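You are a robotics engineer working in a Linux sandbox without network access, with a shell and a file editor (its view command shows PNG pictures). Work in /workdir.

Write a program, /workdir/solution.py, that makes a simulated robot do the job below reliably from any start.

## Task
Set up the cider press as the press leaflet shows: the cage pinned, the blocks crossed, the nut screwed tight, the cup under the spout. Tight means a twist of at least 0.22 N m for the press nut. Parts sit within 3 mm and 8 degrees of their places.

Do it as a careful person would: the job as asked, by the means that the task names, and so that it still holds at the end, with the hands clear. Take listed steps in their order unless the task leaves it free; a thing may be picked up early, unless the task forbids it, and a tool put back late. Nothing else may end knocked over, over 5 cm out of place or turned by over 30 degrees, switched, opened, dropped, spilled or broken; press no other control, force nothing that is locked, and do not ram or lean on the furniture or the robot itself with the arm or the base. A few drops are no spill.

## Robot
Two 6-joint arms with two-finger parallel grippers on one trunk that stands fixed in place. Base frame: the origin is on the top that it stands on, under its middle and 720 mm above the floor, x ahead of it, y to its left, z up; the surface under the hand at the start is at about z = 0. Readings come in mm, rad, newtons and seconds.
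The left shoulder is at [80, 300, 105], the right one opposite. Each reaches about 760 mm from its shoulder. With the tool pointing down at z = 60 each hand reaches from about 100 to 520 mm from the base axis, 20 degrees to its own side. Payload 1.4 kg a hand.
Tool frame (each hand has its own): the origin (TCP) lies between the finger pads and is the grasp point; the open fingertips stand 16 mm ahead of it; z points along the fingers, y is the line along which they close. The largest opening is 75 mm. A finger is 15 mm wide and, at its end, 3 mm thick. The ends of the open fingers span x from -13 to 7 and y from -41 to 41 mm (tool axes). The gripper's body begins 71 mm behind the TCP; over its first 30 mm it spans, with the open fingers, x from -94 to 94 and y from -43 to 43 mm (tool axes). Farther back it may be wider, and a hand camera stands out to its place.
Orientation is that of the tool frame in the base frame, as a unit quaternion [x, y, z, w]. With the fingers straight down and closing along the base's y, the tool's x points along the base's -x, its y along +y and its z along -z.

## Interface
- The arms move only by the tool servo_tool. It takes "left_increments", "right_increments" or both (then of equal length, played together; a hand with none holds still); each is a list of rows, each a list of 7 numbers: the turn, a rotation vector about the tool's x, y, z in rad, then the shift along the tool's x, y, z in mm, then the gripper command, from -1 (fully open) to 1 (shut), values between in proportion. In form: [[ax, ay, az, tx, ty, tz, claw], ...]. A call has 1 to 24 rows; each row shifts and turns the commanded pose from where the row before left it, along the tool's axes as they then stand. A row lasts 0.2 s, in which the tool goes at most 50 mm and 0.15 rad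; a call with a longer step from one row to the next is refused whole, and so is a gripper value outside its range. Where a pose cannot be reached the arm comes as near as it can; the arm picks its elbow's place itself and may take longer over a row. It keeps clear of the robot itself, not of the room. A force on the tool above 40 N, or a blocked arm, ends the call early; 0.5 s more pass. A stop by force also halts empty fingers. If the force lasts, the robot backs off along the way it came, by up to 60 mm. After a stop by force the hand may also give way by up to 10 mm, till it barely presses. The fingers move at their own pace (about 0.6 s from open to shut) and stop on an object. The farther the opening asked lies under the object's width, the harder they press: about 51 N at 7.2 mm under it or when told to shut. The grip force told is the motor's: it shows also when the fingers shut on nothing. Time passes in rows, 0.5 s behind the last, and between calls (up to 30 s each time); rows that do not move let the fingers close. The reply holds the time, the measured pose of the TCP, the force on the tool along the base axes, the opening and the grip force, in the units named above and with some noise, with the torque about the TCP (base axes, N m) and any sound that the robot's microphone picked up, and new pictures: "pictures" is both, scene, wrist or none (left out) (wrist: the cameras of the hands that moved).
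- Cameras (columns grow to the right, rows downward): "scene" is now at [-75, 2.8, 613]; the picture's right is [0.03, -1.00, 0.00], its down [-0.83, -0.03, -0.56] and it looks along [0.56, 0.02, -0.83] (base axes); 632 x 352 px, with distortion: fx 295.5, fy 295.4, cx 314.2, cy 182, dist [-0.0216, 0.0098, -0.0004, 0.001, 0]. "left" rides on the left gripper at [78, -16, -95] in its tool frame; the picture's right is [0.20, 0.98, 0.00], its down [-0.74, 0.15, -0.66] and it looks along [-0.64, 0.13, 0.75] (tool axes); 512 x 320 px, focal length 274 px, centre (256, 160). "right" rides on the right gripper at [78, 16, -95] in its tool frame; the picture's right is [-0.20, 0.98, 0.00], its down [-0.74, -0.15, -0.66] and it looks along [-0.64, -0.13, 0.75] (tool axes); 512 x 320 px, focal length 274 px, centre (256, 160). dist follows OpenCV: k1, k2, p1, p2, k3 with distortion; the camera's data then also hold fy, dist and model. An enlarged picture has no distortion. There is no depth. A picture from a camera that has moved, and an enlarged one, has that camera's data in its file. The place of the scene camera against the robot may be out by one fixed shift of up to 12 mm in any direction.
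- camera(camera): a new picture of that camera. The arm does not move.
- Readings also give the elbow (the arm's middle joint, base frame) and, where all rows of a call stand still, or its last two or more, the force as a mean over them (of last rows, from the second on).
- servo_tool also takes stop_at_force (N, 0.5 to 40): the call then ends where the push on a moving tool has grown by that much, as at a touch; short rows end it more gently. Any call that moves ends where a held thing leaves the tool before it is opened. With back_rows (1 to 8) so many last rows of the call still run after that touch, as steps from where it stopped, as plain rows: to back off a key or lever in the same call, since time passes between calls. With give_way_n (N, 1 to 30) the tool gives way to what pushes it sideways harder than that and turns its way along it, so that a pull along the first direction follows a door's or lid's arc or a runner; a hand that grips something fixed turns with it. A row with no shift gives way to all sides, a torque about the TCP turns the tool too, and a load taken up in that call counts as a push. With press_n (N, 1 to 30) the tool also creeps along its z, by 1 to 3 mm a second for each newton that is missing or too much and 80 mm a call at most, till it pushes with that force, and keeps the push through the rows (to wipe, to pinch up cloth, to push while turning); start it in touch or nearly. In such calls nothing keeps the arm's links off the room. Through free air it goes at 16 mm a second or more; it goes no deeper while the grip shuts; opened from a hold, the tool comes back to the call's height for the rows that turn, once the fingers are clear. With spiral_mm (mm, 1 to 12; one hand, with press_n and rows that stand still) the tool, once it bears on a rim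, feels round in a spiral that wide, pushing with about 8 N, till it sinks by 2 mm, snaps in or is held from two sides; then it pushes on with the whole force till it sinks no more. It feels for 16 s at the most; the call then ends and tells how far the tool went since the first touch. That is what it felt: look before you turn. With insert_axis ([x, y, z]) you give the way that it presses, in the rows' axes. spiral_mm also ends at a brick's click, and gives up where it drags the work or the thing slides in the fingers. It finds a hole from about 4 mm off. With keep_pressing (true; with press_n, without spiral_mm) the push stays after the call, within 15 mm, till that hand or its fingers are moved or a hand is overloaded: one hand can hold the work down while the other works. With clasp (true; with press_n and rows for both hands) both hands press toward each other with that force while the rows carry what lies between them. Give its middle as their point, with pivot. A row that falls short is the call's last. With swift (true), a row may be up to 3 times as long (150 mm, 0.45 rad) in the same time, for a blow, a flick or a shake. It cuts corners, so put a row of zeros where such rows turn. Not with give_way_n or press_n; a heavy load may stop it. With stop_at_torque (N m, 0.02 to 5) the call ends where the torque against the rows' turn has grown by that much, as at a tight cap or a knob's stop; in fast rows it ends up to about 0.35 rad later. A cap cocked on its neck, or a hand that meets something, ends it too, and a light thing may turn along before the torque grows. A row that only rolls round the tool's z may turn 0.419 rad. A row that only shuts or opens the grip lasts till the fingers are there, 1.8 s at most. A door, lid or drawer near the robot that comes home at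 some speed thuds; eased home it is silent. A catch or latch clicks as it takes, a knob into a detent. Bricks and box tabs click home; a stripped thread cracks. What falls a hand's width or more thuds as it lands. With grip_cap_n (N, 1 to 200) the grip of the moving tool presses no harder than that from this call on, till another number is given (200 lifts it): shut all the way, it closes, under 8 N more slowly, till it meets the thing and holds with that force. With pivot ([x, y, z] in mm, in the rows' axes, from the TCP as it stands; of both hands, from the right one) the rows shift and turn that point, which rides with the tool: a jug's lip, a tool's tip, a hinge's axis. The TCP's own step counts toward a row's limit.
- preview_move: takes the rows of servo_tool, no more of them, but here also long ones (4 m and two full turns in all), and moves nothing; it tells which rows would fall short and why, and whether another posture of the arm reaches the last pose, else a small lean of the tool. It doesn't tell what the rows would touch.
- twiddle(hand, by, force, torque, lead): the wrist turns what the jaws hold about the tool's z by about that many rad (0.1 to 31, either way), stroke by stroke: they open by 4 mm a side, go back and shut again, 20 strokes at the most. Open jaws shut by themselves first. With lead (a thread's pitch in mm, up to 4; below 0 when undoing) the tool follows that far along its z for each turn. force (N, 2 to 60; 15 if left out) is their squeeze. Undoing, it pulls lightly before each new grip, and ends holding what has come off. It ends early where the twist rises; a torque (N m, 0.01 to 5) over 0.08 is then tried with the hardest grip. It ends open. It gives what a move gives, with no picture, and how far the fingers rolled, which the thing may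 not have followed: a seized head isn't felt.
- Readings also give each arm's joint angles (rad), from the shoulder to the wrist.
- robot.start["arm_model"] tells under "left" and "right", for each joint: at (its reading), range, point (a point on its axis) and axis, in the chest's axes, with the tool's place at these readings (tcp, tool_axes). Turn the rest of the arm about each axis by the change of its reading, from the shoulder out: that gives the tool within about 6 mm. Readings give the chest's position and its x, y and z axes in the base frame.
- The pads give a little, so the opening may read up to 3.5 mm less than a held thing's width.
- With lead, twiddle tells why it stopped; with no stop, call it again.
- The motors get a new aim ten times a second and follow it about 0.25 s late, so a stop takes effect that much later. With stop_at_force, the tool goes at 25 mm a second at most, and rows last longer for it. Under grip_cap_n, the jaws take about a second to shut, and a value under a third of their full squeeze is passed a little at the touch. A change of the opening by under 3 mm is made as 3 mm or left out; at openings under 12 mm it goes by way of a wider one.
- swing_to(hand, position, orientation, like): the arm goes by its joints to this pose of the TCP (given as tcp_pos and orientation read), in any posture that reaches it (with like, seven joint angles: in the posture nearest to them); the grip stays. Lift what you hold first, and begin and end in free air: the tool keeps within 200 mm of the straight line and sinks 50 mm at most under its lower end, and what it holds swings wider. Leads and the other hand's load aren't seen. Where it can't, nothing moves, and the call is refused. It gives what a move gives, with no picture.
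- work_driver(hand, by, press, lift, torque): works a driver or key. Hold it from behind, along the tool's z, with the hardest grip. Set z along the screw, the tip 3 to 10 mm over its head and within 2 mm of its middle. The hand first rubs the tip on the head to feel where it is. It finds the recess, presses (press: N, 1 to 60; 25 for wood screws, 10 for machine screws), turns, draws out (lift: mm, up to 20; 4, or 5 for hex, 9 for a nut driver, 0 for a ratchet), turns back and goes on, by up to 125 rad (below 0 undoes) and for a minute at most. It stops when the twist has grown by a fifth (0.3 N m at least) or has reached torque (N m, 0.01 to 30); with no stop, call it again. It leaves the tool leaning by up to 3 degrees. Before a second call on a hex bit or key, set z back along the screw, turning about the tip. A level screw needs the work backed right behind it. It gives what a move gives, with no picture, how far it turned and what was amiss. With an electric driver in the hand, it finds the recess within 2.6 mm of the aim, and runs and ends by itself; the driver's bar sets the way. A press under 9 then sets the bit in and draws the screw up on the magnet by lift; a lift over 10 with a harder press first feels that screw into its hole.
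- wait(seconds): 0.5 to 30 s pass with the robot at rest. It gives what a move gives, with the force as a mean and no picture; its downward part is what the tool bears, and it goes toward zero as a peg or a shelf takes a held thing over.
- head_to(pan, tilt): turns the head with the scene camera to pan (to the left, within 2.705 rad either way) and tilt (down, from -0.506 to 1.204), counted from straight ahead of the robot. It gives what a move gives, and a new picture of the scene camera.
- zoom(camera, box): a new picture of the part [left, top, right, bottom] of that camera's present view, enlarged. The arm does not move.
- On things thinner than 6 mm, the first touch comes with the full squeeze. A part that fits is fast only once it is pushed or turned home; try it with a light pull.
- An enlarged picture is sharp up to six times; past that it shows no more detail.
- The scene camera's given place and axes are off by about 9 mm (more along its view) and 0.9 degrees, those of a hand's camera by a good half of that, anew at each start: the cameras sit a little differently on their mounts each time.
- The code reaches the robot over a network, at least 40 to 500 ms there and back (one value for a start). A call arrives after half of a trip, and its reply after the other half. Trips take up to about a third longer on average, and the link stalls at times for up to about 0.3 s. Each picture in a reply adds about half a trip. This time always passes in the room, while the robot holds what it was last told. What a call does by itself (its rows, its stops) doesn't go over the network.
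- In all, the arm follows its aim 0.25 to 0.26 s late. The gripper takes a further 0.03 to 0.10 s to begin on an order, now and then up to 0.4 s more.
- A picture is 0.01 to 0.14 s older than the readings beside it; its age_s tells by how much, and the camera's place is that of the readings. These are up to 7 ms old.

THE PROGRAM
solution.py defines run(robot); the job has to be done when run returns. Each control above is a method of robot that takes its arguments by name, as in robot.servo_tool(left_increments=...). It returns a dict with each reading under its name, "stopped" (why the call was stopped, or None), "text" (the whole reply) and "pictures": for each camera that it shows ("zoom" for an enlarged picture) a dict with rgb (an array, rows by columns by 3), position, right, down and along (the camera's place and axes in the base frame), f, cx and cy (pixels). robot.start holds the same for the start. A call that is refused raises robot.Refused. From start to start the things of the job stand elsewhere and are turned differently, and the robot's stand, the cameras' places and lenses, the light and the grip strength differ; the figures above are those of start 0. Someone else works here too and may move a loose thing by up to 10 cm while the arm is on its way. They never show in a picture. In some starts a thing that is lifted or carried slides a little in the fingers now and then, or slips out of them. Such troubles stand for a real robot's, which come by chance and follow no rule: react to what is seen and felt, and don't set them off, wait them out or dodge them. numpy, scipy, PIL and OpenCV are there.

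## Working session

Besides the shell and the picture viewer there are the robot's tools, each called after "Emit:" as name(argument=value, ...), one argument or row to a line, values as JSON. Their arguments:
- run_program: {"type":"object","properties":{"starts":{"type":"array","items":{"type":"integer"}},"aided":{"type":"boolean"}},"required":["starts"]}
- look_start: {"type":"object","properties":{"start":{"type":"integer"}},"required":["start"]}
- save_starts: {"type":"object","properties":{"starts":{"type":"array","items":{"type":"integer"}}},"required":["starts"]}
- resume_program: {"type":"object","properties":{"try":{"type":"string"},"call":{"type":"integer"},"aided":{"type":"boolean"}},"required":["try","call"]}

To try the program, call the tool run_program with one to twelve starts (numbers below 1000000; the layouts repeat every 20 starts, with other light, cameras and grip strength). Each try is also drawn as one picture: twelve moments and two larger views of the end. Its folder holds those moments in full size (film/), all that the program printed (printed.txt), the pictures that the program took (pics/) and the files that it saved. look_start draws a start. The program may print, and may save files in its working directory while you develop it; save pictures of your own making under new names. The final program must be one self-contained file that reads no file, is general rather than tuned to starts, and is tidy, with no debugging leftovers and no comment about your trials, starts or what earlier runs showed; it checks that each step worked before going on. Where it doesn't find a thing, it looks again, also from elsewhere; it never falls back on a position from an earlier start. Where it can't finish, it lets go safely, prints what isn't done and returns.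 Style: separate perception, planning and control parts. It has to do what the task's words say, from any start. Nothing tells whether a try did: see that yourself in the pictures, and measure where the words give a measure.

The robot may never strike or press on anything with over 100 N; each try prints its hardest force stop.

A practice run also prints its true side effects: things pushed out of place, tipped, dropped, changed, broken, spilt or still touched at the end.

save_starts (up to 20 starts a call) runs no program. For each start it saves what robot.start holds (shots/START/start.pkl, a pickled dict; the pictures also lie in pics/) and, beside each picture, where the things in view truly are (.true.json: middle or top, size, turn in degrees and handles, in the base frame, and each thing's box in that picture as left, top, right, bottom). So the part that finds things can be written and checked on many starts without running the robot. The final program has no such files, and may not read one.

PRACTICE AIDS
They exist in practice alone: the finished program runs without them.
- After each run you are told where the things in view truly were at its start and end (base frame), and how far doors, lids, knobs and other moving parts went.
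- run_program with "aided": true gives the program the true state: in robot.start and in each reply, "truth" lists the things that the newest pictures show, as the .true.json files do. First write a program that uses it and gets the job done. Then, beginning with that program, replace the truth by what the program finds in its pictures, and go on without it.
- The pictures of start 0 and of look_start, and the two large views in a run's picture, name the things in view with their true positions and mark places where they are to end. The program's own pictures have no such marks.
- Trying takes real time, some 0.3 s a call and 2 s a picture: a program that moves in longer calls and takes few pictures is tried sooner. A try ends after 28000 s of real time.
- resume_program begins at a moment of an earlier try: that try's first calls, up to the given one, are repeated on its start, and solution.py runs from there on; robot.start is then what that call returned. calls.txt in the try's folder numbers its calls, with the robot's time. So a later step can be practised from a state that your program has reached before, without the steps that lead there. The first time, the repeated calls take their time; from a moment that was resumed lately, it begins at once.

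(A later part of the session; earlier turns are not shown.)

```bash
cd /workdir/dev; export OMP_NUM_THREADS=1 OPENBLAS_NUM_THREADS=1; python3 placed.py 014_start{56,47,49,53,63,68,41,45,46,50,58,60} | cut -c1-260; cat look.py | head -30
```

```text
low-eyed cage half         true mean (0.6 -0.2 0.0) est-true (-0.1 -0.2 -0.4) sd (0.4 0.3 0.2) end (0.1 -0.5 -0.6) (0.3 0.4 0.1)
      56:(0 0)>(0 0) 47:(1 0)>(1 0) 49:(1 0)>(1 0) 53:(0 0)>(0 1) 63:(0 -1)>(0 0) 68:(1 -1)>(0 0) 41:(2 0)>(1 -1) 45:(0 -1)>(1 0) 46:(0 1)>(1 1) 50:(1 -1)>(1 -1) 58:(0 -1)>(0 -1) 60:(1 1)>(1 0)
high-eyed cage half        true mean (0.7 -0.7 0.0) est-true (-0.3 0.5 -0.3) sd (0.4 0.3 0.2) end (0.3 0.6 -0.5) (0.3 0.3 0.1)
      56:(1 1)>(0 0) 47:(1 -1)>(1 -1) 49:(0 -1)>(0 -1) 53:(1 0)>(0 1) 63:(1 -1)>(0 -1) 68:(0 -1)>(0 -1) 41:(2 -1)>(2 -1) 45:(1 -1)>(1 -1) 46:(1 0)>(0 0) 50:(0 -2)>(0 -2) 58:(0 -1)>(-1 -2) 60:(0 0)>(0 0)
far locking pin            true mean (0.1 -0.4 0.6) est-true (0.7 -0.0 -0.6) sd (0.5 0.4 0.4) end (1.0 -0.3 -1.6) (0.9 0.6 0.9)
      56:(-1 0)>(-1 0) 47:(1 0)>(1 -1) 49:(0 0)>(0 0) 53:(0 1)>(0 1) 63:(-1 0)>(-1 0) 68:(0 0)>(0 0) 41:(1 -1)>(1 -1) 45:(1 -1)>(1 -1) 46:(-1 0)>(-1 0) 50:(0 -2)>(0 -1) 58:(-1 -2)>(-1 -2) 60:(0 0)>(0 -1)
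locking pin by the spout   true mean (1.0 -0.1 0.6) est-true (-0.6 -0.0 -0.3) sd (0.3 0.3 0.2) end (-0.5 -0.2 -0.3) (0.3 0.4 0.3)
      56:(1 0)>(1 0) 47:(2 0)>(2 0) 49:(1 -1)>(1 0) 53:(1 1)>(1 1) 63:(1 0)>(1 0) 68:(1 0)>(1 0) 41:(2 -1)>(2 -1) 45:(2 0)>(2 -1) 46:(1 0)>(1 1) 50:(-0 -1)>(1 -1) 58:(1 0)>(1 0) 60:(1 1)>(1 1)
far lid                    true mean (0.2 -0.2 0.1) est-true (-0.1 0.2 0.7) sd (0.4 0.3 0.2) end (-0.5 -0.0 1.3) (1.0 0.6 0.3)
      56:(-1 -0)>(-1 -0) 47:(1 -0)>(0 -1) 49:(0 -0)>(0 -0) 53:(0 -0)>(0 -0) 63:(-1 -0)>(-1 -0) 68:(1 -0)>(1 -0) 41:(0 -1)>(1 -1) 45:(0 -1)>(1 -1) 46:(-1 -0)>(2 2)[633, 640] 50:(0 -0)>(0 -0) 58:(-1 -0)>(-1 -0) 60:(1 -0)>(1 -0)
near lid                   true mean (-0.6 -0.3 0.1) est-true (-0.5 0.0 0.6) sd (0.3 0.3 0.2) end (-0.4 -0.2 0.9) (0.4 0.4 0.5)
      56:(-0 -0)>(-0 -0) 47:(-0 -0)>(-0 -0) 49:(-0 -0)>(-0 -0) 53:(-1 -0)>(-1 1) 63:(-0 -0)>(-0 -0) 68:(-0 -0)>(-0 -0) 41:(-1 -0)>(-0 -1) 45:(-0 -1)>(-0 -1) 46:(-0 -1)>(-0 -1) 50:(-0 -1)>(-0 -1) 58:(-1 -0)>(-1 -0) 60:(-0 -0)>(-0 -1)
left lower block           true mean (-0.6 -0.2 0.4) est-true (0.5 0.3 0.2) sd (0.8 0.4 0.4) end (0.6 0.2 -0.2) (0.6 0.3 0.2)
      56:(0 -1)>(-2 -1)[795] 47:(-1 1)>(-1 0) 49:(-1 0)>(-1 0) 53:(-1 -1)>(-1 -1) 63:(-2 -1)>(-2 -1) 68:(-2 -1)>(0 0)[401, 402] 41:(0 3)>(-1 -1)[365, 377] 45:(1 -1)>(1 0) 46:(1 -1)>(-2 -1)[636, 645] 50:(-2 1)>(-2 1) 58:(0 -1)>(0 -1) 60:(0 0)>(0 0)
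right lower block          true mean (-0.4 -0.2 0.4) est-true (0.2 0.1 0.3) sd (0.7 0.4 0.6) end (0.6 -0.3 -0.2) (0.4 0.3 0.1)
      56:(-2 0)>(-2 0) 47:(0 0)>(-2 0)[691] 49:(-1 1)>(0 1) 53:(0 -1)>(0 0) 63:(-1 0)>(-1 -1) 68:(0 0)>(0 0) 41:(1 0)>(1 -1) 45:(-1 -1)>(0 -1) 46:(0 0)>(0 0) 50:(-1 -1)>(-1 -1) 58:(0 -1)>(0 -1) 60:(0 1)>(1 1)
far upper block            true mean (-0.4 -0.2 0.4) est-true (0.1 0.2 0.1) sd (0.3 0.3 0.3) end (-0.1 0.0 -0.6) (0.3 0.3 0.2)
      56:(0 1)>(-1 1) 47:(0 0)>(0 0) 49:(-1 0)>(-1 1) 53:(0 0)>(-1 0) 63:(0 0)>(0 -1) 68:(-1 0)>(-1 0) 41:(0 -1)>(0 -1) 45:(0 -1)>(0 -1) 46:(-1 0)>(-2 1) 50:(0 0)>(0 0) 58:(-1 0)>(0 0) 60:(-1 -1)>(0 -1)
near upper block           true mean (0.2 -0.2 0.4) est-true (-0.0 0.1 0.1) sd (0.5 0.3 0.2) end (0.2 -0.1 -0.3) (0.4 0.4 0.1)
      56:(0 -1)>(-1 -2) 47:(1 0)>(1 1) 49:(0 -1)>(0 -1) 53:(0 -1)>(-1 -1) 63:(0 0)>(0 0) 68:(-1 0)>(-1 0) 41:(0 1)>(0 1) 45:(1 0)>(1 1) 46:(1 0)>(0 -1) 50:(1 0)>(0 0) 58:(-1 0)>(0 0) 60:(0 0)>(0 -1)
thrust plate               true mean (0.8 -0.1 0.4) est-true (-1.0 0.4 1.3) sd (0.3 0.3 0.3) end (-0.3 0.3 0.5) (0.3 0.3 0.3)
      56:(1 0)>(0 -1) 47:(1 0)>(1 0) 49:(1 1)>(1 1) 53:(1 0)>(0 -1) 63:(0 0)>(0 0) 68:(1 0)>(1 0) 41:(1 -1)>(1 -1) 45:(0 -1)>(0 0) 46:(1 1)>(0 -1)[635] 50:(0 -1)>(0 -1) 58:(1 0)>(1 0) 60:(1 0)>(1 0)
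washer                     true mean (0.4 -0.1 0.4) est-true (-0.5 0.2 0.5) sd (0.5 0.4 0.3) end (-0.0 0.1 0.0) (0.4 0.4 0.1)
      56:(0 0)>(-1 -1) 47:(0 0)>(0 0) 49:(1 1)>(1 1) 53:(0 0)>(-1 0) 63:(-1 0)>(-1 0) 41:(1 0)>(0 0) 45:(1 0)>(1 1) 46:(1 0)>(-1 -1)[644] 50:(-1 -1)>(-1 -1) 58:(1 -1)>(1 0) 60:(1 0)>(1 0)
press nut                  true mean (0.0 0.0 -0.7) est-true (-0.5 0.1 0.8) sd (0.3 0.1 0.2) end (-0.4 0.3 0.7) (0.3 0.2 0.3)
      56:(0 0)>(0 0) 47:(0 0)>(0 0) 49:(0 0)>(0 0) 53:(0 0)>(0 0) 41:(0 0)>(0 0) 45:(0 0)>(0 0) 46:(0 0)>(0 0) 50:(0 0)>(0 0) 58:(0 0)>(0 0) 60:(0 0)>(0 0)
cup                        true mean (1.5 0.1 0.0) est-true (-1.5 -0.3 0.9) sd (1.3 0.5 0.4) end (-0.9 0.0 0.0) (0.2 0.3 0.0)
      56:(2 1)>(2 1) 47:(2 1)>(2 1) 49:(0 0)>(0 0) 53:(2 0)>(2 0) 41:(2 0)>(2 0) 45:(4 0)>(-0 -1)[890, 893] 46:(-0 1)>(-0 1) 50:(6 0)>(-0 1)[812, 816] 58:(-0 0)>(-0 0) 60:(0 -2)>(0 -2)
"""look.py RUN calls..: montage of pictures with the LOGGED estimate drawn in (fast). SC, COLS, MOST env; a call 'sN' shows the survey ending at N"""
from perc import *
run=sys.argv[1]; R=Replay(run); ims=[]
for a in sys.argv[2:]:
    i=int(a.lstrip('s')); c,d=list(R.reply(i)['pictures'].items())[0]
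    P=merged_picture([R.reply(k)['pictures']['zoom'] for k in range(i-6,i+1)]) if a[0]=='s' else Picture(d,'scene' if c=='zoom' else c)
    e=[e for e in R.EV if 'op' in e and e['call']<=i][-1]; eye=e.get('eye') if e['call']==i else None
    th=[(BY[r[0]].shape,r[1]) for r in e['after'] if not r[3] or os.environ.get('LOST')]
    sc=float(os.environ.get('SC',1.25))*(0.7 if a[0]=='s' else 1)
    im=overlay(None,P,sc,th,eye if eye is not None else P.told,int(os.environ.get('MOST',130)) if eye is not None else 0)
    cv2.putText(im,a,(3,16),0,0.6,(0,255,255),2); ims.append(im)
montage(ims,int(os.environ.get('COLS',2)))
```

```bash
cd /workdir; ls; wc -l src/*.py; ls runs | tail -30
```

```text
build.py
dev
old
pics
runs
shots
solution.py
src
start0
tmp
   185 src/a_geometry.py
   433 src/b_shapes.py
   254 src/c_vision.py
   190 src/d_search.py
   276 src/e_world.py
   247 src/f_watch.py
   524 src/g_plan.py
   165 src/h_control.py
   304 src/i_skills.py
   312 src/j_job.py
  2890 total
011_start20
011_start21
011_start25
011_start26
011_start30
011_start38
012_start40
012_start42
012_start43
012_start48
012_start52
012_start54
013_start44
013_start51
013_start55
013_start56
013_start57
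013_start59
014_start41
014_start45
014_start46
014_start47
014_start49
014_start50
014_start53
014_start56
014_start58
014_start60
014_start63
014_start68
```

```bash
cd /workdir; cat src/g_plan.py
```

```text
# ======================================================================================
# Planning: grips, places and routes
# ======================================================================================

PARK = np.array([0.0, -0.55, 1.65, 0.65, np.pi / 2, 0.0])
PICK_ROOM, RELEASE_ROOM = 16, 6  # how much wider than the thing the fingers open
USUAL_ROOM, SCANT_ROOM = -1.0, -3.0  # the least free room, less the solids' slack
USUAL_LEAN, RIGHTING_LEAN, ANY_LEAN = 48, 66, 114  # of a grip, in degrees; the last two serve for what has fallen over
HUB, STIR_RADIUS, FINGERTIP = 31, 32.0, np.array([1.3, 0.0, TIP])


class Trouble(Exception):
    """A step did not go as planned."""


def room_solids():
    """The table top and the shelves beside it."""
    s = Shape()
    s.brick((-300, 900), (-900, 900), (-200, 0), slack=-2.5)
    s.brick((-300, 900), (-900, -650), (0, 900))
    return Solids.joined([s.finish().solids, STAND])


ROOM = room_solids()


def turns(count):
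    return [pose(R=rz(2 * np.pi * n / count)) for n in range(count)]


def spins(kind):
    """The turns after which a thing is the same for the hand."""
    return turns(kind.folds or 24)


def upright(T):
    return tilt(T) < 0.8


class Grip:
    """A way to hold a thing: the tool's pose in the thing's frame, and the width between the pads."""

    def __init__(self, tool, width, cost=0.0):
        self.tool, self.width, self.cost = tool, width, cost

    def opening(self, room):
        return min(round(self.width + room), 75)


def holds(kind):
    """Where the pads may take a thing: (point, heading of the fingers' flat side, width, cost)."""
    if kind in HALVES:
        return [((70.26 * math.cos(a), 70.26 * math.sin(a), 85 - depth), a + side, 10, 0.7 * (a - np.pi / 2) ** 2 + 3 / depth)
                for a in np.radians(np.arange(10, 180, 20)) for side in (np.pi / 2, -np.pi / 2) for depth in (8, 11)]
    if kind is LID:
        return [((0, KNOB_Y, 21.5), heading(T), 15, 0) for T in turns(48)]
    if kind is BLOCK:
        return [((x, 0, z), 0, 22, (x / 45) ** 2 + z / 30) for x in range(-36, 37, 6) for z in (13, 16.5)]
    if kind is PLATE:
        return [((x, 0, 6.5), 0, 48, (x / 30) ** 2) for x in (0, 10, -10, 20, -20, 30, -30, 38, -38)]
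    if kind is NUT:
        return ([((0, 0, 15), yaw, HUB, yaw ** 2) for yaw in (0, 0.25, -0.25, 0.5)]
                + [((x, 0, 16), 0, 9.6, 1.0) for x in (31, -31)])
    height, width = {PIN: (62, 17), WASHER: (5.5, 35), CUP: (27, 56)}[kind]
    return [((0, 0, height), 0, width, 0)]


@functools.lru_cache(None)
def grips(kind, most):
    """The grips on a kind of thing that lean by at most so many degrees."""
    found, leans = [], np.radians(np.arange(-most, most + 1, 3 if kind is LID else 6))
    for ((x, y, z), yaw, width, cost), lean in itertools.product(holds(kind), leans):
        under_pad = 5.7 * abs(math.sin(lean)) + 4 * math.cos(lean)
        tool = tool_pose([x, y, max(z, under_pad + 1.2)], yaw, lean) @ pose(-PAD)
        if gripper_solids("left", width + 1).at(tool).gap_to(kind.shape.solids, 2) > -1.6:
            found.append(Grip(tool, width, cost + (lean - 0.1) ** 2))
    if kind in HALVES and most == ANY_LEAN:
        found += [Grip(pose([0, 0, 85], ry(np.pi)) @ grip.tool, grip.width, grip.cost + 0.3) for grip in found]
    return found


def swung(q, angle):
    """The posture with the whole arm swung up about the shoulder."""
    return np.maximum(q - [0, angle, 0, 0, 0, 0], np.minimum(JOINT_LOW + 0.6, q))


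def raised(hand, q, height):
    """The posture with the pads straight above where they are. Higher up, the tool has to lean outward for that."""
    frames = link_frames(hand, q)
    pads, across = frames[-1] @ pose(PAD), frames[0][:3, 1]
    for lean, room in ((0, 0.15), (height / 800, 0.1), (height / 400, 0.03)):
        higher = inverse(hand, pose(pads[:3, 3] + height * UP, rot(-across * lean) @ pads[:3, :3]) @ pose(-PAD))
        if joint_room(higher) > min(room, joint_room(q) - 0.02):
            return higher
    return swung(q, height / 350)


def near_pose(T, grip):
    """From here the open hand goes straight to a grip on a thing at this pose."""
    tool, away = T @ grip.tool, 1.2 * UP - np.sign(grip.tool[2, 2]) * T[:3, 2]
    return shifted(tool, 24 * unit(away - (away @ tool[:3, 1]) * tool[:3, 1]))


def posture_cost(q):
    room = joint_room(q)
    if room < 0.01 or abs(q[4] - np.pi / 2) > 1.1:
        return np.inf
    return (12 * max(0.25 - room, 0) ** 2 + 350 * max(0.11 - room, 0) ** 2
            + 0.15 * (q[4] - np.pi / 2) ** 2 + 0.03 * q[5] ** 2 + 0.6 * max(1.1 - q[2], 0) + 4 * max(q[0] - 1.4, 0))


def own_room(hand, q, front):
    """The free room between an arm's links and the solids that ride with its tool."""
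    frames = link_frames(hand, q)
    links, front = [link.at(F) for link, F in zip(LINKS[:3], frames)], front.at(frames[-1])
    return min(front.gap_to(link, 20) + spare for link, spare in zip(links, (1, 10, -2)))


def pointing(hand, point, turn, lean):
    """The tool's pose with the shut fingers' tip at a point, leaning away from the shoulder but for a turn."""
    return tool_pose(point, math.atan2(point[1] - 300 * SIDE[hand], point[0] - 60) + turn, lean) @ pose(-FINGERTIP)


def stirring(nut, R, angle):
    """The tool's pose with the shut fingers' tip on the circle of the nut's wings, just under them."""
    return pose(nut[:3, 3] + rz(angle) @ [STIR_RADIUS, 0, 10] - R @ FINGERTIP, R)


class Site:
    """Where a thing is taken up or put down.

    goal: gives its pose there, by the latest estimate; spins: the turns of that pose that do as well;
    way: the shifts by which it comes or goes, the farthest first; room: how much wider than it the fingers open;
    landmarks: the things that the goal goes by; ahead: solids that will be in the way by the time it is used.
    """

    def __init__(self, planner, thing, goal, way, room, turned=None, landmarks=(), ahead=()):
        self.thing, self.goal, self.way, self.room, self.landmarks = thing, goal, way, room, landmarks
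        self.spins, self.planner = turned or spins(thing.kind), planner
        self.poses = [goal() @ spin for spin in self.spins]
        self.obstacles = {hand: Solids.joined([planner.obstacles(hand, [thing]), *ahead]) for hand in SIDE}
        self.reach, self.best = functools.lru_cache(None)(self.reach), functools.lru_cache(None)(self.best)

    def reach(self, hand, grip):
        """The poses that the arm reaches with this grip, as (cost, index), the cheapest first."""
        found = []
        for index, T in enumerate(self.poses):
            tool, cost = T @ grip.tool, 0.0
            if tool[2, 2] < -0.38:
                for spot in (shifted(tool, self.way[0]), shifted(tool, 24 * UP), tool):
                    cost = max(cost, self.planner.effort(hand, spot)) if cost < np.inf else cost
                found.append((cost + self.planner.reluctance(hand, tool) if cost < np.inf else cost, index))
        return sorted(f for f in found if f[0] < np.inf)

    def bound(self, hand, grip):
        return min(self.reach(hand, grip), default=[np.inf])[0]

    def clearance(self, hand, grip, T):
        tool, near, own = T @ grip.tool, near_pose(T, grip), self.thing.shape.solids.at(T)
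        wide, least = grip.opening(self.room), 8.0
        checks = [(tool, wide, 0)] + [(shifted(tool, shift), round(grip.width), 0) for shift in self.way]
        for spot, gap, wanted in checks + [(near, wide, 2)]:
            q = inverse(hand, spot)
            least = min(least, -9 if q is None else self.planner.clearance(hand, q, gap, self.obstacles[hand], most=14) - wanted)
            if least < -4:
                return least
        if least > 1.5 and self.planner.hover_pose(hand, near, wide, self.obstacles[hand]) is near:
            least = 1.5
        return min(least, *(gripper_solids(hand, wide).at(spot).gap_to(own, 8) + 1.5 for spot in (tool, near)))

    def opening(self, hand, grip, T):
        """How far the fingers can open here to let go."""
        for room in (PICK_ROOM, 11):
            fingers = gripper_solids(hand, grip.opening(room))
            if all(fingers.at(spot).gap_to(self.obstacles[hand], 4) > 2 for spot in (T @ grip.tool, near_pose(T, grip))):
                return grip.opening(room)
        return grip.opening(RELEASE_ROOM)

    def hidden(self, hand, grip, T):
        """The share of the thing that the arm hides from the head on the way here."""
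        T = shifted(T, self.way[min(1, len(self.way) - 1)])
        arm = [arm_solids(hand, inverse(hand, T @ grip.tool)), gripper_solids(hand, round(grip.width)).at(T @ grip.tool)]
        return Solids.joined(arm).hide(apply(T, self.thing.shape.skin[::4]), self.planner.world.head).mean()

    def best(self, hand, grip, least=None):
        """The cost and the index of the pose with which this grip does best here, with at least so much room."""
        best, least = (np.inf, None), least or self.planner.least_room
        for cost, index in self.reach(hand, grip):
            if cost >= best[0]:
                break
            room = self.clearance(hand, grip, self.poses[index])
            cost += 0.06 * max(5 - room, 0) ** 2 if room > least else np.inf
            if cost < best[0] and self.landmarks and self.thing.kind in (PLATE, WASHER, NUT, CUP):
                cost += 2 * max(self.hidden(hand, grip, self.poses[index]) - 0.5, 0)
            best = min(best, (cost, index), key=lambda b: b[0])
        return best


def cheapest(sites, choices, limit=np.inf, count=1):
    """The few (cost, hand, grip) that do best at all these sites."""
    bounds = []
    for hand, grip in choices:
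        bound = grip.cost
        for site in sites:
            bound += site.bound(hand, grip) if bound < limit else 0
        bounds.append((bound, hand, grip))
    found = []
    for bound, hand, grip in sorted(bounds, key=lambda b: b[0]):
        if bound >= (found[-1][0] if len(found) == count else limit):
            break
        cost = grip.cost
        for site in sites:
            cost += site.best(hand, grip)[0] if cost < limit else 0
        if cost < limit:
            found = sorted(found + [(cost, hand, grip)], key=lambda f: f[0])[:count]
    return found


class Transfer:
    """One hand takes a thing from a site; `spot` is where it puts it down to take it anew, if it has to."""

    def __init__(self, cost, hand, grip, pick, spot=None):
        self.cost, self.hand, self.grip, self.thing, self.spot = cost, hand, grip, pick.thing, spot
        self.spin, self.way = pick.spins[pick.best(hand, grip)[1]], pick.way


class Planner:
    REGRIP_COST = 1.6

    def __init__(self, world):
        self.world, self.shunned, self.least_room = world, [], USUAL_ROOM

    def effort(self, hand, tool):
        """The cost of the posture for a tool pose. The joints' ends go by what the arm reads."""
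        q = inverse(hand, tool)
        return np.inf if q is None else posture_cost(q - self.world.joint_error(hand, q))

    def reluctance(self, hand, tool):
        """The extra cost of a tool pose like those at which something has gone wrong."""
        twists = [twist_between(T, tool) for other, T in self.shunned if other == hand and norm((T - tool)[:3, 3]) < 35]
        return sum(2.0 for twist in twists if norm(twist[3:]) < 0.25)

    def parked(self, hand):
        return abs(self.world.joints(hand) - PARK).max() < 0.12

    def obstacles(self, hand, apart=(), parked=True):
        """What an arm has to keep clear of. The other arm counts as parked, or else as it stands."""
        world, other = self.world, next(h for h in SIDE if h != hand)
        parts = [ROOM] + ([arm_solids(other, PARK)] if parked else [world.robot_solids([other])])
        for thing in world.things:
            if thing not in apart and not thing.hand:
                solids = world.solids(thing)
                solids.slack = solids.slack - 2.5 * (thing.kind in BOARDS)
                parts.append(solids)
        return Solids.joined(parts)

    def clearance(self, hand, q, gap, obstacles, load=None, most=30.0):
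        """The free room round an arm and its load, which is given in tool axes. The arm keeps clear of its own links by
        its readings, so room toward them goes by those, and counts fivefold."""
        frames = link_frames(hand, q)
        front = Solids.joined([gripper_solids(hand, gap), load]) if load else gripper_solids(hand, gap)
        links = Solids.joined([link.at(F) for link, F in zip(LINKS[1:], frames[1:])])
        own = own_room(hand, q - self.world.joint_error(hand, q), front)
        return min(front.at(frames[-1]).gap_to(obstacles, most), links.gap_to(obstacles, most), max(own, 5 * own - 24))

    def passable(self, hand, tools, gap, obstacles, least=2.0):
        return all(self.effort(hand, T) < 1.5 and self.clearance(hand, inverse(hand, T), gap, obstacles, most=8) > least
                   for T in tools)

    def hover_pose(self, hand, near, gap, obstacles):
        """A little way back from a near pose, where the hand's camera has a good view; that pose if there is no room."""
        q = inverse(hand, near)
        for T in () if q is None else (near @ pose([0, 0, -42]), forward(hand, raised(hand, q, 38)), near @ pose([0, 0, -20])):
            if joint_room(inverse(hand, T)) > 0.04 and self.clearance(hand, inverse(hand, T), gap, obstacles, most=7) > 6:
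                return T
        return near

    # ---- bringing things from place to place

    def lift(self, kind, T):
        """The shifts by which a thing leaves a place on the table or in a holder, the farthest first."""
        return [55 * T[:3, 2], 36 * T[:3, 2], 15 * T[:3, 2]] if kind is PIN and upright(T) else [30 * UP]

    def pick_site(self, thing, way=None, ahead=()):
        T = self.world.pose(thing)
        return Site(self, thing, lambda: T, self.lift(thing.kind, T) if way is None else way, PICK_ROOM, ahead=ahead)

    def spot_site(self, thing, spot, room=PICK_ROOM, ahead=()):
        return Site(self, thing, lambda: spot, self.lift(thing.kind, spot), room, ahead=ahead)

    def spots(self, thing, lying=False):
        """Free and level places where a thing may be put down, upright or as it lies: a few for each heading.
        An upright pin needs a holder."""
        world, shape = self.world, thing.shape
        others = Solids.joined([STAND] + [world.solids(t) for t in world.things if t is not thing and t.kind not in BOARDS])
        if thing.kind is PIN and not lying:
            holders = [world.pose(board) @ pose([*at, BOARD_TOP]) for board in world.of_kind(CAGE_BOARD) for at in PIN_HOLDERS]
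            yield from (T for T in holders if shape.solids.at(T).gap_to(others) > 5)
            return
        grid = np.array([[x, y, 0.0] for x in range(150, 500, 25) for y in range(-450, 451, 25)])
        stance = pose(R=world.pose(thing)[:3, :3] if lying else None)
        stance = shifted(stance, -apply(stance, shape.centre) * [1, 1, 0] - apply(stance, shape.hull)[:, 2].min() * UP)
< truncated lines 305-306 >
...g) * [1, 1, 0], 6)
        for turn in turns(12)[:12 if lying else 12 // (thing.kind.folds or 12)]:
            taken = []
            for middle, count in regions if len(world.of_kind(*BOARDS)) == 2 else regions[:1]:
                for point in grid[np.argsort(np.linalg.norm(grid - middle, axis=1))[:200]]:
                    if len(taken) < count and all(norm(point - other) > 60 for other in taken):
                        T = shifted(turn @ stance, point)
                        if shape.solids.at(shifted(T, 5 * UP)).gap_to(others, 16) > 15:
                            heights = np.array([world.ground(apply(T, foot) + 10 * spin[:3, 0]) for spin in turns(4)])
                            if np.ptp(heights) < 2.5:
                                taken.append(point)
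                                yield shifted(T, heights.mean() * UP)

    def choices(self, thing):
        most = USUAL_LEAN if upright(self.world.pose(thing)) else RIGHTING_LEAN
        return [(hand, grip) for hand in SIDE for grip in grips(thing.kind, most)]

    def taking(self, pick, limit=np.inf):
        """The best way just to take a thing; None if there is none."""
        return next((Transfer(*found, pick) for found in cheapest([pick], self.choices(pick.thing), limit)), None)

    def transfer(self, pick, place, ahead=()):
        """The best way to bring a thing to a site, with a stop on the table if need be; None if there is none.
        If solids are ahead, it always stops, where they will leave it within reach."""
        thing, choices = pick.thing, self.choices(pick.thing)
        best = None if ahead else next((Transfer(*found, pick) for found in cheapest([place, pick], choices)), None)
        if best and (thing.kind is PIN or best.cost < self.REGRIP_COST + 1):
            return best
        firsts, seconds = ([found for hand in SIDE for found in cheapest([site], [c for c in choices if c[0] == hand], count=14)]
                           for site in (pick, place))
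        for spot in self.spots(thing) if firsts and seconds else ():
            limit = (best.cost if best else np.inf) - self.REGRIP_COST
            site = self.spot_site(thing, spot, ahead=ahead)
            for later, _, _ in cheapest([site, place], [f[1:] for f in seconds], limit - min(f[0] for f in firsts)):
                for cost, hand, grip in cheapest([site, pick], [f[1:] for f in firsts], limit - later):
                    best = Transfer(cost + later + self.REGRIP_COST, hand, grip, pick, spot)
        return best

    def turning_round(self, pick, place):
        """For a fallen thing that no transfer suits: how to lay it down elsewhere so that one does; None if there is no way."""
        thing, found = pick.thing, []
        firsts = [found[1:] for hand in SIDE
                  for found in cheapest([pick], [(hand, grip) for grip in grips(thing.kind, ANY_LEAN)], count=20)]
        for site in (self.spot_site(thing, spot) for spot in self.spots(thing, lying=True)) if firsts else ():
            for cost, hand, grip in cheapest([site, pick], firsts):
                found += [(cost + later[0], hand, grip, site) for later in cheapest([site], self.choices(thing))]
        return next((Transfer(cost + 2 * self.REGRIP_COST, hand, grip, pick, site.goal())
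                     for cost, hand, grip, site in sorted(found, key=lambda f: f[0])[:20] if self.transfer(site, place)), None)

    def aside(self, thing, grip, preferred=()):
        """A site where a held thing can be put down; None if there is none."""
        sites = (self.spot_site(thing, spot, RELEASE_ROOM) for spot in itertools.chain(preferred, self.spots(thing)))
        return next((site for site in sites if site.best(thing.hand, grip)[0] < 4), None)

    def slid(self, thing, shift):
        """A thing's pose when it lies level after a shift along the table."""
        T = self.world.pose(thing)
        ground = np.median(self.world.ground(apply(T, thing.shape.skin) + shift))
        return pose([*(self.world.centre(thing) + shift)[:2], ground], rz(heading(T)))

    def slides(self, thing):
        """The shifts along the table that bring a thing within easy reach, the handiest first."""
        world, T, shape = self.world, self.world.pose(thing), thing.shape
        centre, floor = world.centre(thing), np.quantile(world.ground(apply(T, shape.skin)), 0.7)
        others = Solids.joined([STAND] + [world.solids(t) for t in world.things if t is not thing and t.kind not in BOARDS])
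        for shift in sorted((length * turn[:3, 0] for length in (60, 110) for turn in turns(12)),
                            key=lambda shift: norm((centre + shift)[:2] - [400, 20]) + 0.7 * norm(shift)):
            grounds = [world.ground(apply(T, shape.skin) + share * shift) for share in (0.6, 1)]
            path = [shape.solids.at(shifted(T, share * shift + 2 * UP)).gap_to(others) for share in (0.3, 0.6, 1)]
            if np.max(grounds) < floor + 4 and np.ptp(grounds[1]) < 2 and min(path) > 5:
                if cheapest([self.spot_site(thing, self.slid(thing, shift))], self.choices(thing), 2.5):
                    yield shift

    def drag(self, thing):
        """For a thing with a hole that no grip reaches: the hand, its pose with a fingertip in that hole, and the shift
        that brings the thing within reach; None if there is none."""
        hole, shifts = apply(self.world.pose(thing), 2 * thing.shape.centre) - 3 * UP, list(self.slides(thing))
        obstacles = {hand: self.obstacles(hand, [thing]) for hand in SIDE}
        tools = [(hand, pointing(hand, hole, turn, lean)) for lean in (0.4, 0.55, 0.25, 0.7, -0.3, -0.5, -0.65)
                 for turn in (0, 0.3, -0.3, 0.6, -0.6, 0.9, -0.9, 1.2, -1.2) for hand in SIDE]
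        for least in (6, 2, self.least_room):
            fitting = [(hand, T) for hand, T in tools if self.passable(hand, [T, shifted(T, 20 * UP)], 0, obstacles[hand], least)]
            for shift, (hand, T) in itertools.product(shifts, sorted(fitting, key=lambda f: self.reluctance(*f))):
                if self.passable(hand, [shifted(T, s) for s in (shift / 2, shift, shift + 20 * UP)], 0, obstacles[hand], least):
                    return hand, T, shift

    # ---- turning the nut

    def stir(self, nut):
        """The hand and the tool's orientation with which a fingertip can go round the nut."""
        T, found = self.world.pose(nut), []
        for hand, turn, lean in itertools.product(SIDE, (0, 0.3, -0.3, 0.6, -0.6), (0.45, 0.55, 0.7)):
            R = pointing(hand, T[:3, 3], turn, lean)[:3, :3]
            tools = [shifted(stirring(T, R, a), z * UP) for a in np.arange(8) * np.pi / 4 for z in (0, 30)]
            found.append((max(self.effort(hand, tool) for tool in tools) + 3 * lean + 0.3 * turn ** 2, hand, R, tools))
        for _, hand, R, tools in sorted(found, key=lambda f: f[0]):
            if self.passable(hand, tools, 0, self.obstacles(hand, [nut])):
                return hand, R
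        raise Trouble("no finger can go round the nut")

    def stroke(self, nut):
        """How to take the nut by its hub so as to turn it farthest clockwise, and how far that is."""
        pick, step, found = self.pick_site(nut, [24 * UP]), 0.15, []
        for hand, grip in self.choices(nut):
            for cost, index in pick.reach(hand, grip) if grip.width == HUB else ():
                tools = (pick.poses[index] @ pose(R=rz(-step * n)) @ grip.tool for n in range(1, 23))
                easy = itertools.takewhile(lambda T: max(self.effort(hand, shifted(T, z * UP)) for z in (0, 28)) < 0.8, tools)
                found.append((cost + grip.cost + 0.8 * self.parked(hand), hand, grip, index, list(easy)))
        best = (np.inf, None, 0.0)
        for cost, hand, grip, index, tools in sorted(found, key=lambda f: f[0] - 2 * step * len(f[4])):
            if cost - 2 * step * len(tools) < best[0] and pick.clearance(hand, grip, pick.poses[index]) > 1:
                free = list(itertools.takewhile(lambda T: self.passable(
                    hand, [T, shifted(T, 28 * UP)], grip.opening(PICK_ROOM), pick.obstacles[hand]), tools))
                if len(free) > 1 and cost - 2 * step * len(free) < best[0]:
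                    best = (cost - 2 * step * len(free), (hand, grip, pick.spins[index]), step * len(free))
        if best[1] is None:
            raise Trouble("no grip can turn the nut")
        return (*best[1], best[2])

    # ---- moving through free air

    def route(self, hand, goal, load=None):
        """The postures by which an arm gets to a goal posture, each with its share of the wanted room."""
        world = self.world
        start, obstacles = world.joints(hand), self.obstacles(hand, parked=False)
        solids = load and load.shape.solids.at(world.filter.value[load])
        wanted, gap = 16 + 2 * min(world.doubt(hand), 15), round(world.gap[hand])

        @functools.lru_cache(None)
        def room(q):
            return min(self.clearance(hand, np.array(q), gap, obstacles, solids, wanted), wrist_reach(q) / 2 - 20)

        least, best = min(room(tuple(start)), room(tuple(goal)), 6) - 2, (np.inf, None)
        vias = [[(height, raised(hand, q, height)) for height in (0, 30, 60, 100, 150, 220)]
                + [(40 + 400 * angle, swung(q, angle)) for angle in (0.2, 0.4, 0.7, 1.2)] for q in (start, goal)]
        for (a, first), (b, second) in sorted(itertools.product(*vias), key=lambda pair: pair[0][0] + pair[1][0]):
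            corners, cost, chain = [start, first, second, goal], 0.06 * (a + b), []
            for A, B in zip(corners, corners[1:]):
                steps = math.ceil(norm((B - A) * [500, 500, 400, 250, 200, 110]) / 18 - 0.01)
                chain += [tuple(A + (B - A) * (n + 1) / steps) for n in range(steps)]
            for q in chain[2::4] + chain[::4] + chain[1::2]:
                if cost < best[0]:
                    cost += 14 * (1 - room(q) / wanted) ** 2 + 60 * (room(q) < least) if room(q) > min(least, 0) else np.inf
            best = min(best, (cost, chain), key=lambda c: c[0])
        if best[1] is None:
            raise Trouble("there is no free route")
        return [(np.array(q), room(q) / wanted) for q in best[1]]

    def view(self, hand, point, distance=330.0):
        """A posture with room to spare from which the hand's camera sees a point; None if there is none."""
        obstacles, mount = self.obstacles(hand), self.world.filter.value[hand, "mount"]
        outward = math.atan2(point[1] - 300 * SIDE[hand], point[0] - 60)
        others = [self.world.solids(t) for t in self.world.things
                  if t.kind not in BOARDS and norm(self.world.centre(t) - point) > 60]
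        blockers, found = Solids.joined(others + [STAND]), []
        for turn, lean, far in itertools.product((0, 0.5, -0.5, 1, -1, 1.6, -1.6), (0.15, 0.4, 0.65, -0.15), (1, 0.8, 1.25)):
            T = tool_pose([0, 0, 0], outward + turn, lean)
            T = shifted(T, point - apply(T @ mount, np.array([0, 0.2, 1]) * distance * far))
            if self.effort(hand, T) < 2 and not blockers.hide(np.array([point]), apply(T, mount[:3, 3]))[0]:
                found.append((self.effort(hand, T) + 0.2 * abs(turn) + lean ** 2 + abs(far - 1), tuple(inverse(hand, T))))
        wanted = 20 + 2 * min(self.world.doubt(hand), 15)
        postures = (np.array(q) for _, q in sorted(found))
        return next((q for q in postures if self.clearance(hand, q, 75, obstacles, most=60) > wanted), None)


# ======================================================================================
# Planning: the leaflet's steps
# ======================================================================================

PIN_FOOT, LID_FOOT, LID_TOP, PLATE_TOP, NUT_SEAT = 84.4, 108.4, 119.55, 175.55, 185.7
THREAD_START, PITCH = 196.0, 1.75
CUP_OUT, BLOCK_OUT = 140.5, 32.0
STACKED = (LID, BLOCK, PLATE, WASHER)
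GUIDED = (PIN, PLATE, WASHER, NUT)  # the eyes or the spindle keep these from shifting


class Step:
    """One part's place in the frame of the press, and the shifts (in the part's frame) by which it gets there."""

    def __init__(self, name, kind, at, yaw, way):
        self.name, self.kind, self.place, self.way = name, kind, pose(at, rz(yaw)), np.array(way, float)
        self.spins = turns(24) if kind is NUT else spins(kind)
        self.tries, self.passed = 0, False

    def lies_on(self, other):
        if other.kind in HALVES:
            return self.kind in (HIGH_HALF, PIN) and self is not other
        return self.kind in STACKED and other.kind in STACKED and self.place[2, 3] > other.place[2, 3]

    def misfit(self, T, goal):
        """How far a part at this pose is from its goal: sideways, upward and in angle."""
        spin = self.nearest_spin(T, goal)
        points = [self.kind.shape.centre] + [(x, 0, 56) for x in (EYE_X, -EYE_X) if self.kind in HALVES]
        shifts = apply(T, points) - apply(goal @ spin, points)
        angle = norm(rotvec((inv(goal @ spin) @ T)[:3, :3])) if len(self.spins) < 3 else tilt(inv(goal) @ T)
        return np.linalg.norm(shifts[:, :2], axis=1).max(), shifts[0, 2], angle

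    def nearest_spin(self, T, goal):
        return max(self.spins, key=lambda spin: np.trace(inv(goal @ spin) @ T))


def leaflet_steps():
    """The halves are aimed a little beyond their places, as they settle toward the arm when it lets go."""
    half_way, pin_way = [(0, 12, 78), (0, 12, 25), (0, 12, 4)], [(0, 0, 64), (0, 0, 43), (0, 0, 20)]
    lid_way, block_way = np.array([(0, 17, 58), (0, 0.2, 34), (0, 0.5, 16), (0, 0.5, 5)]), [(0, 14, 45), (0, 0, 27), (0, 0, 4)]
    return [Step("the low-eyed cage half", LOW_HALF, (0, 0, FLOOR), 0, half_way + [(0.6, 0, 2.5)]),
            Step("the high-eyed cage half", HIGH_HALF, (0, 0, FLOOR), np.pi, half_way + [(-0.6, 0, 2.5)]),
            Step("the far locking pin", PIN, (EYE_X, 0, PIN_FOOT), 0, pin_way),
            Step("the locking pin by the spout", PIN, (-EYE_X, 0, PIN_FOOT), 0, pin_way),
            Step("the far lid", LID, (0, 0, LID_FOOT), -np.pi / 2, lid_way),
            Step("the near lid", LID, (0, 0, LID_FOOT), np.pi / 2, lid_way + (0, 0.6, 0)),
            Step("the left lower block", BLOCK, (0, BLOCK_OUT, LID_TOP), 0, block_way),
            Step("the right lower block", BLOCK, (0, -BLOCK_OUT, LID_TOP), np.pi, block_way),
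            Step("the far upper block", BLOCK, (BLOCK_OUT, 0, LID_TOP + 22), -np.pi / 2, block_way),
            Step("the near upper block", BLOCK, (-BLOCK_OUT, 0, LID_TOP + 22), np.pi / 2, block_way),
            Step("the thrust plate", PLATE, (0, 0, LID_TOP + 44), 0, [(0, 0, 64), (0, 0, 49), (0, 0, 28), (0, 0, 5)]),
            Step("the washer", WASHER, (0, 0, PLATE_TOP), 0, [(0, 0, 52), (0, 0, 37), (0, 0, 18), (0, 0, 4)]),
            Step("the press nut", NUT, (0, 0, THREAD_START + 0.7), 0, [(0, 0, 30), (0, 0, 15.5), (0, 0, 6)]),
            Step("the cup", CUP, (-CUP_OUT, 0, 0), 0, [(-28, 0, 70), (-28, 0, 3), (0, 0, 3)])]
```

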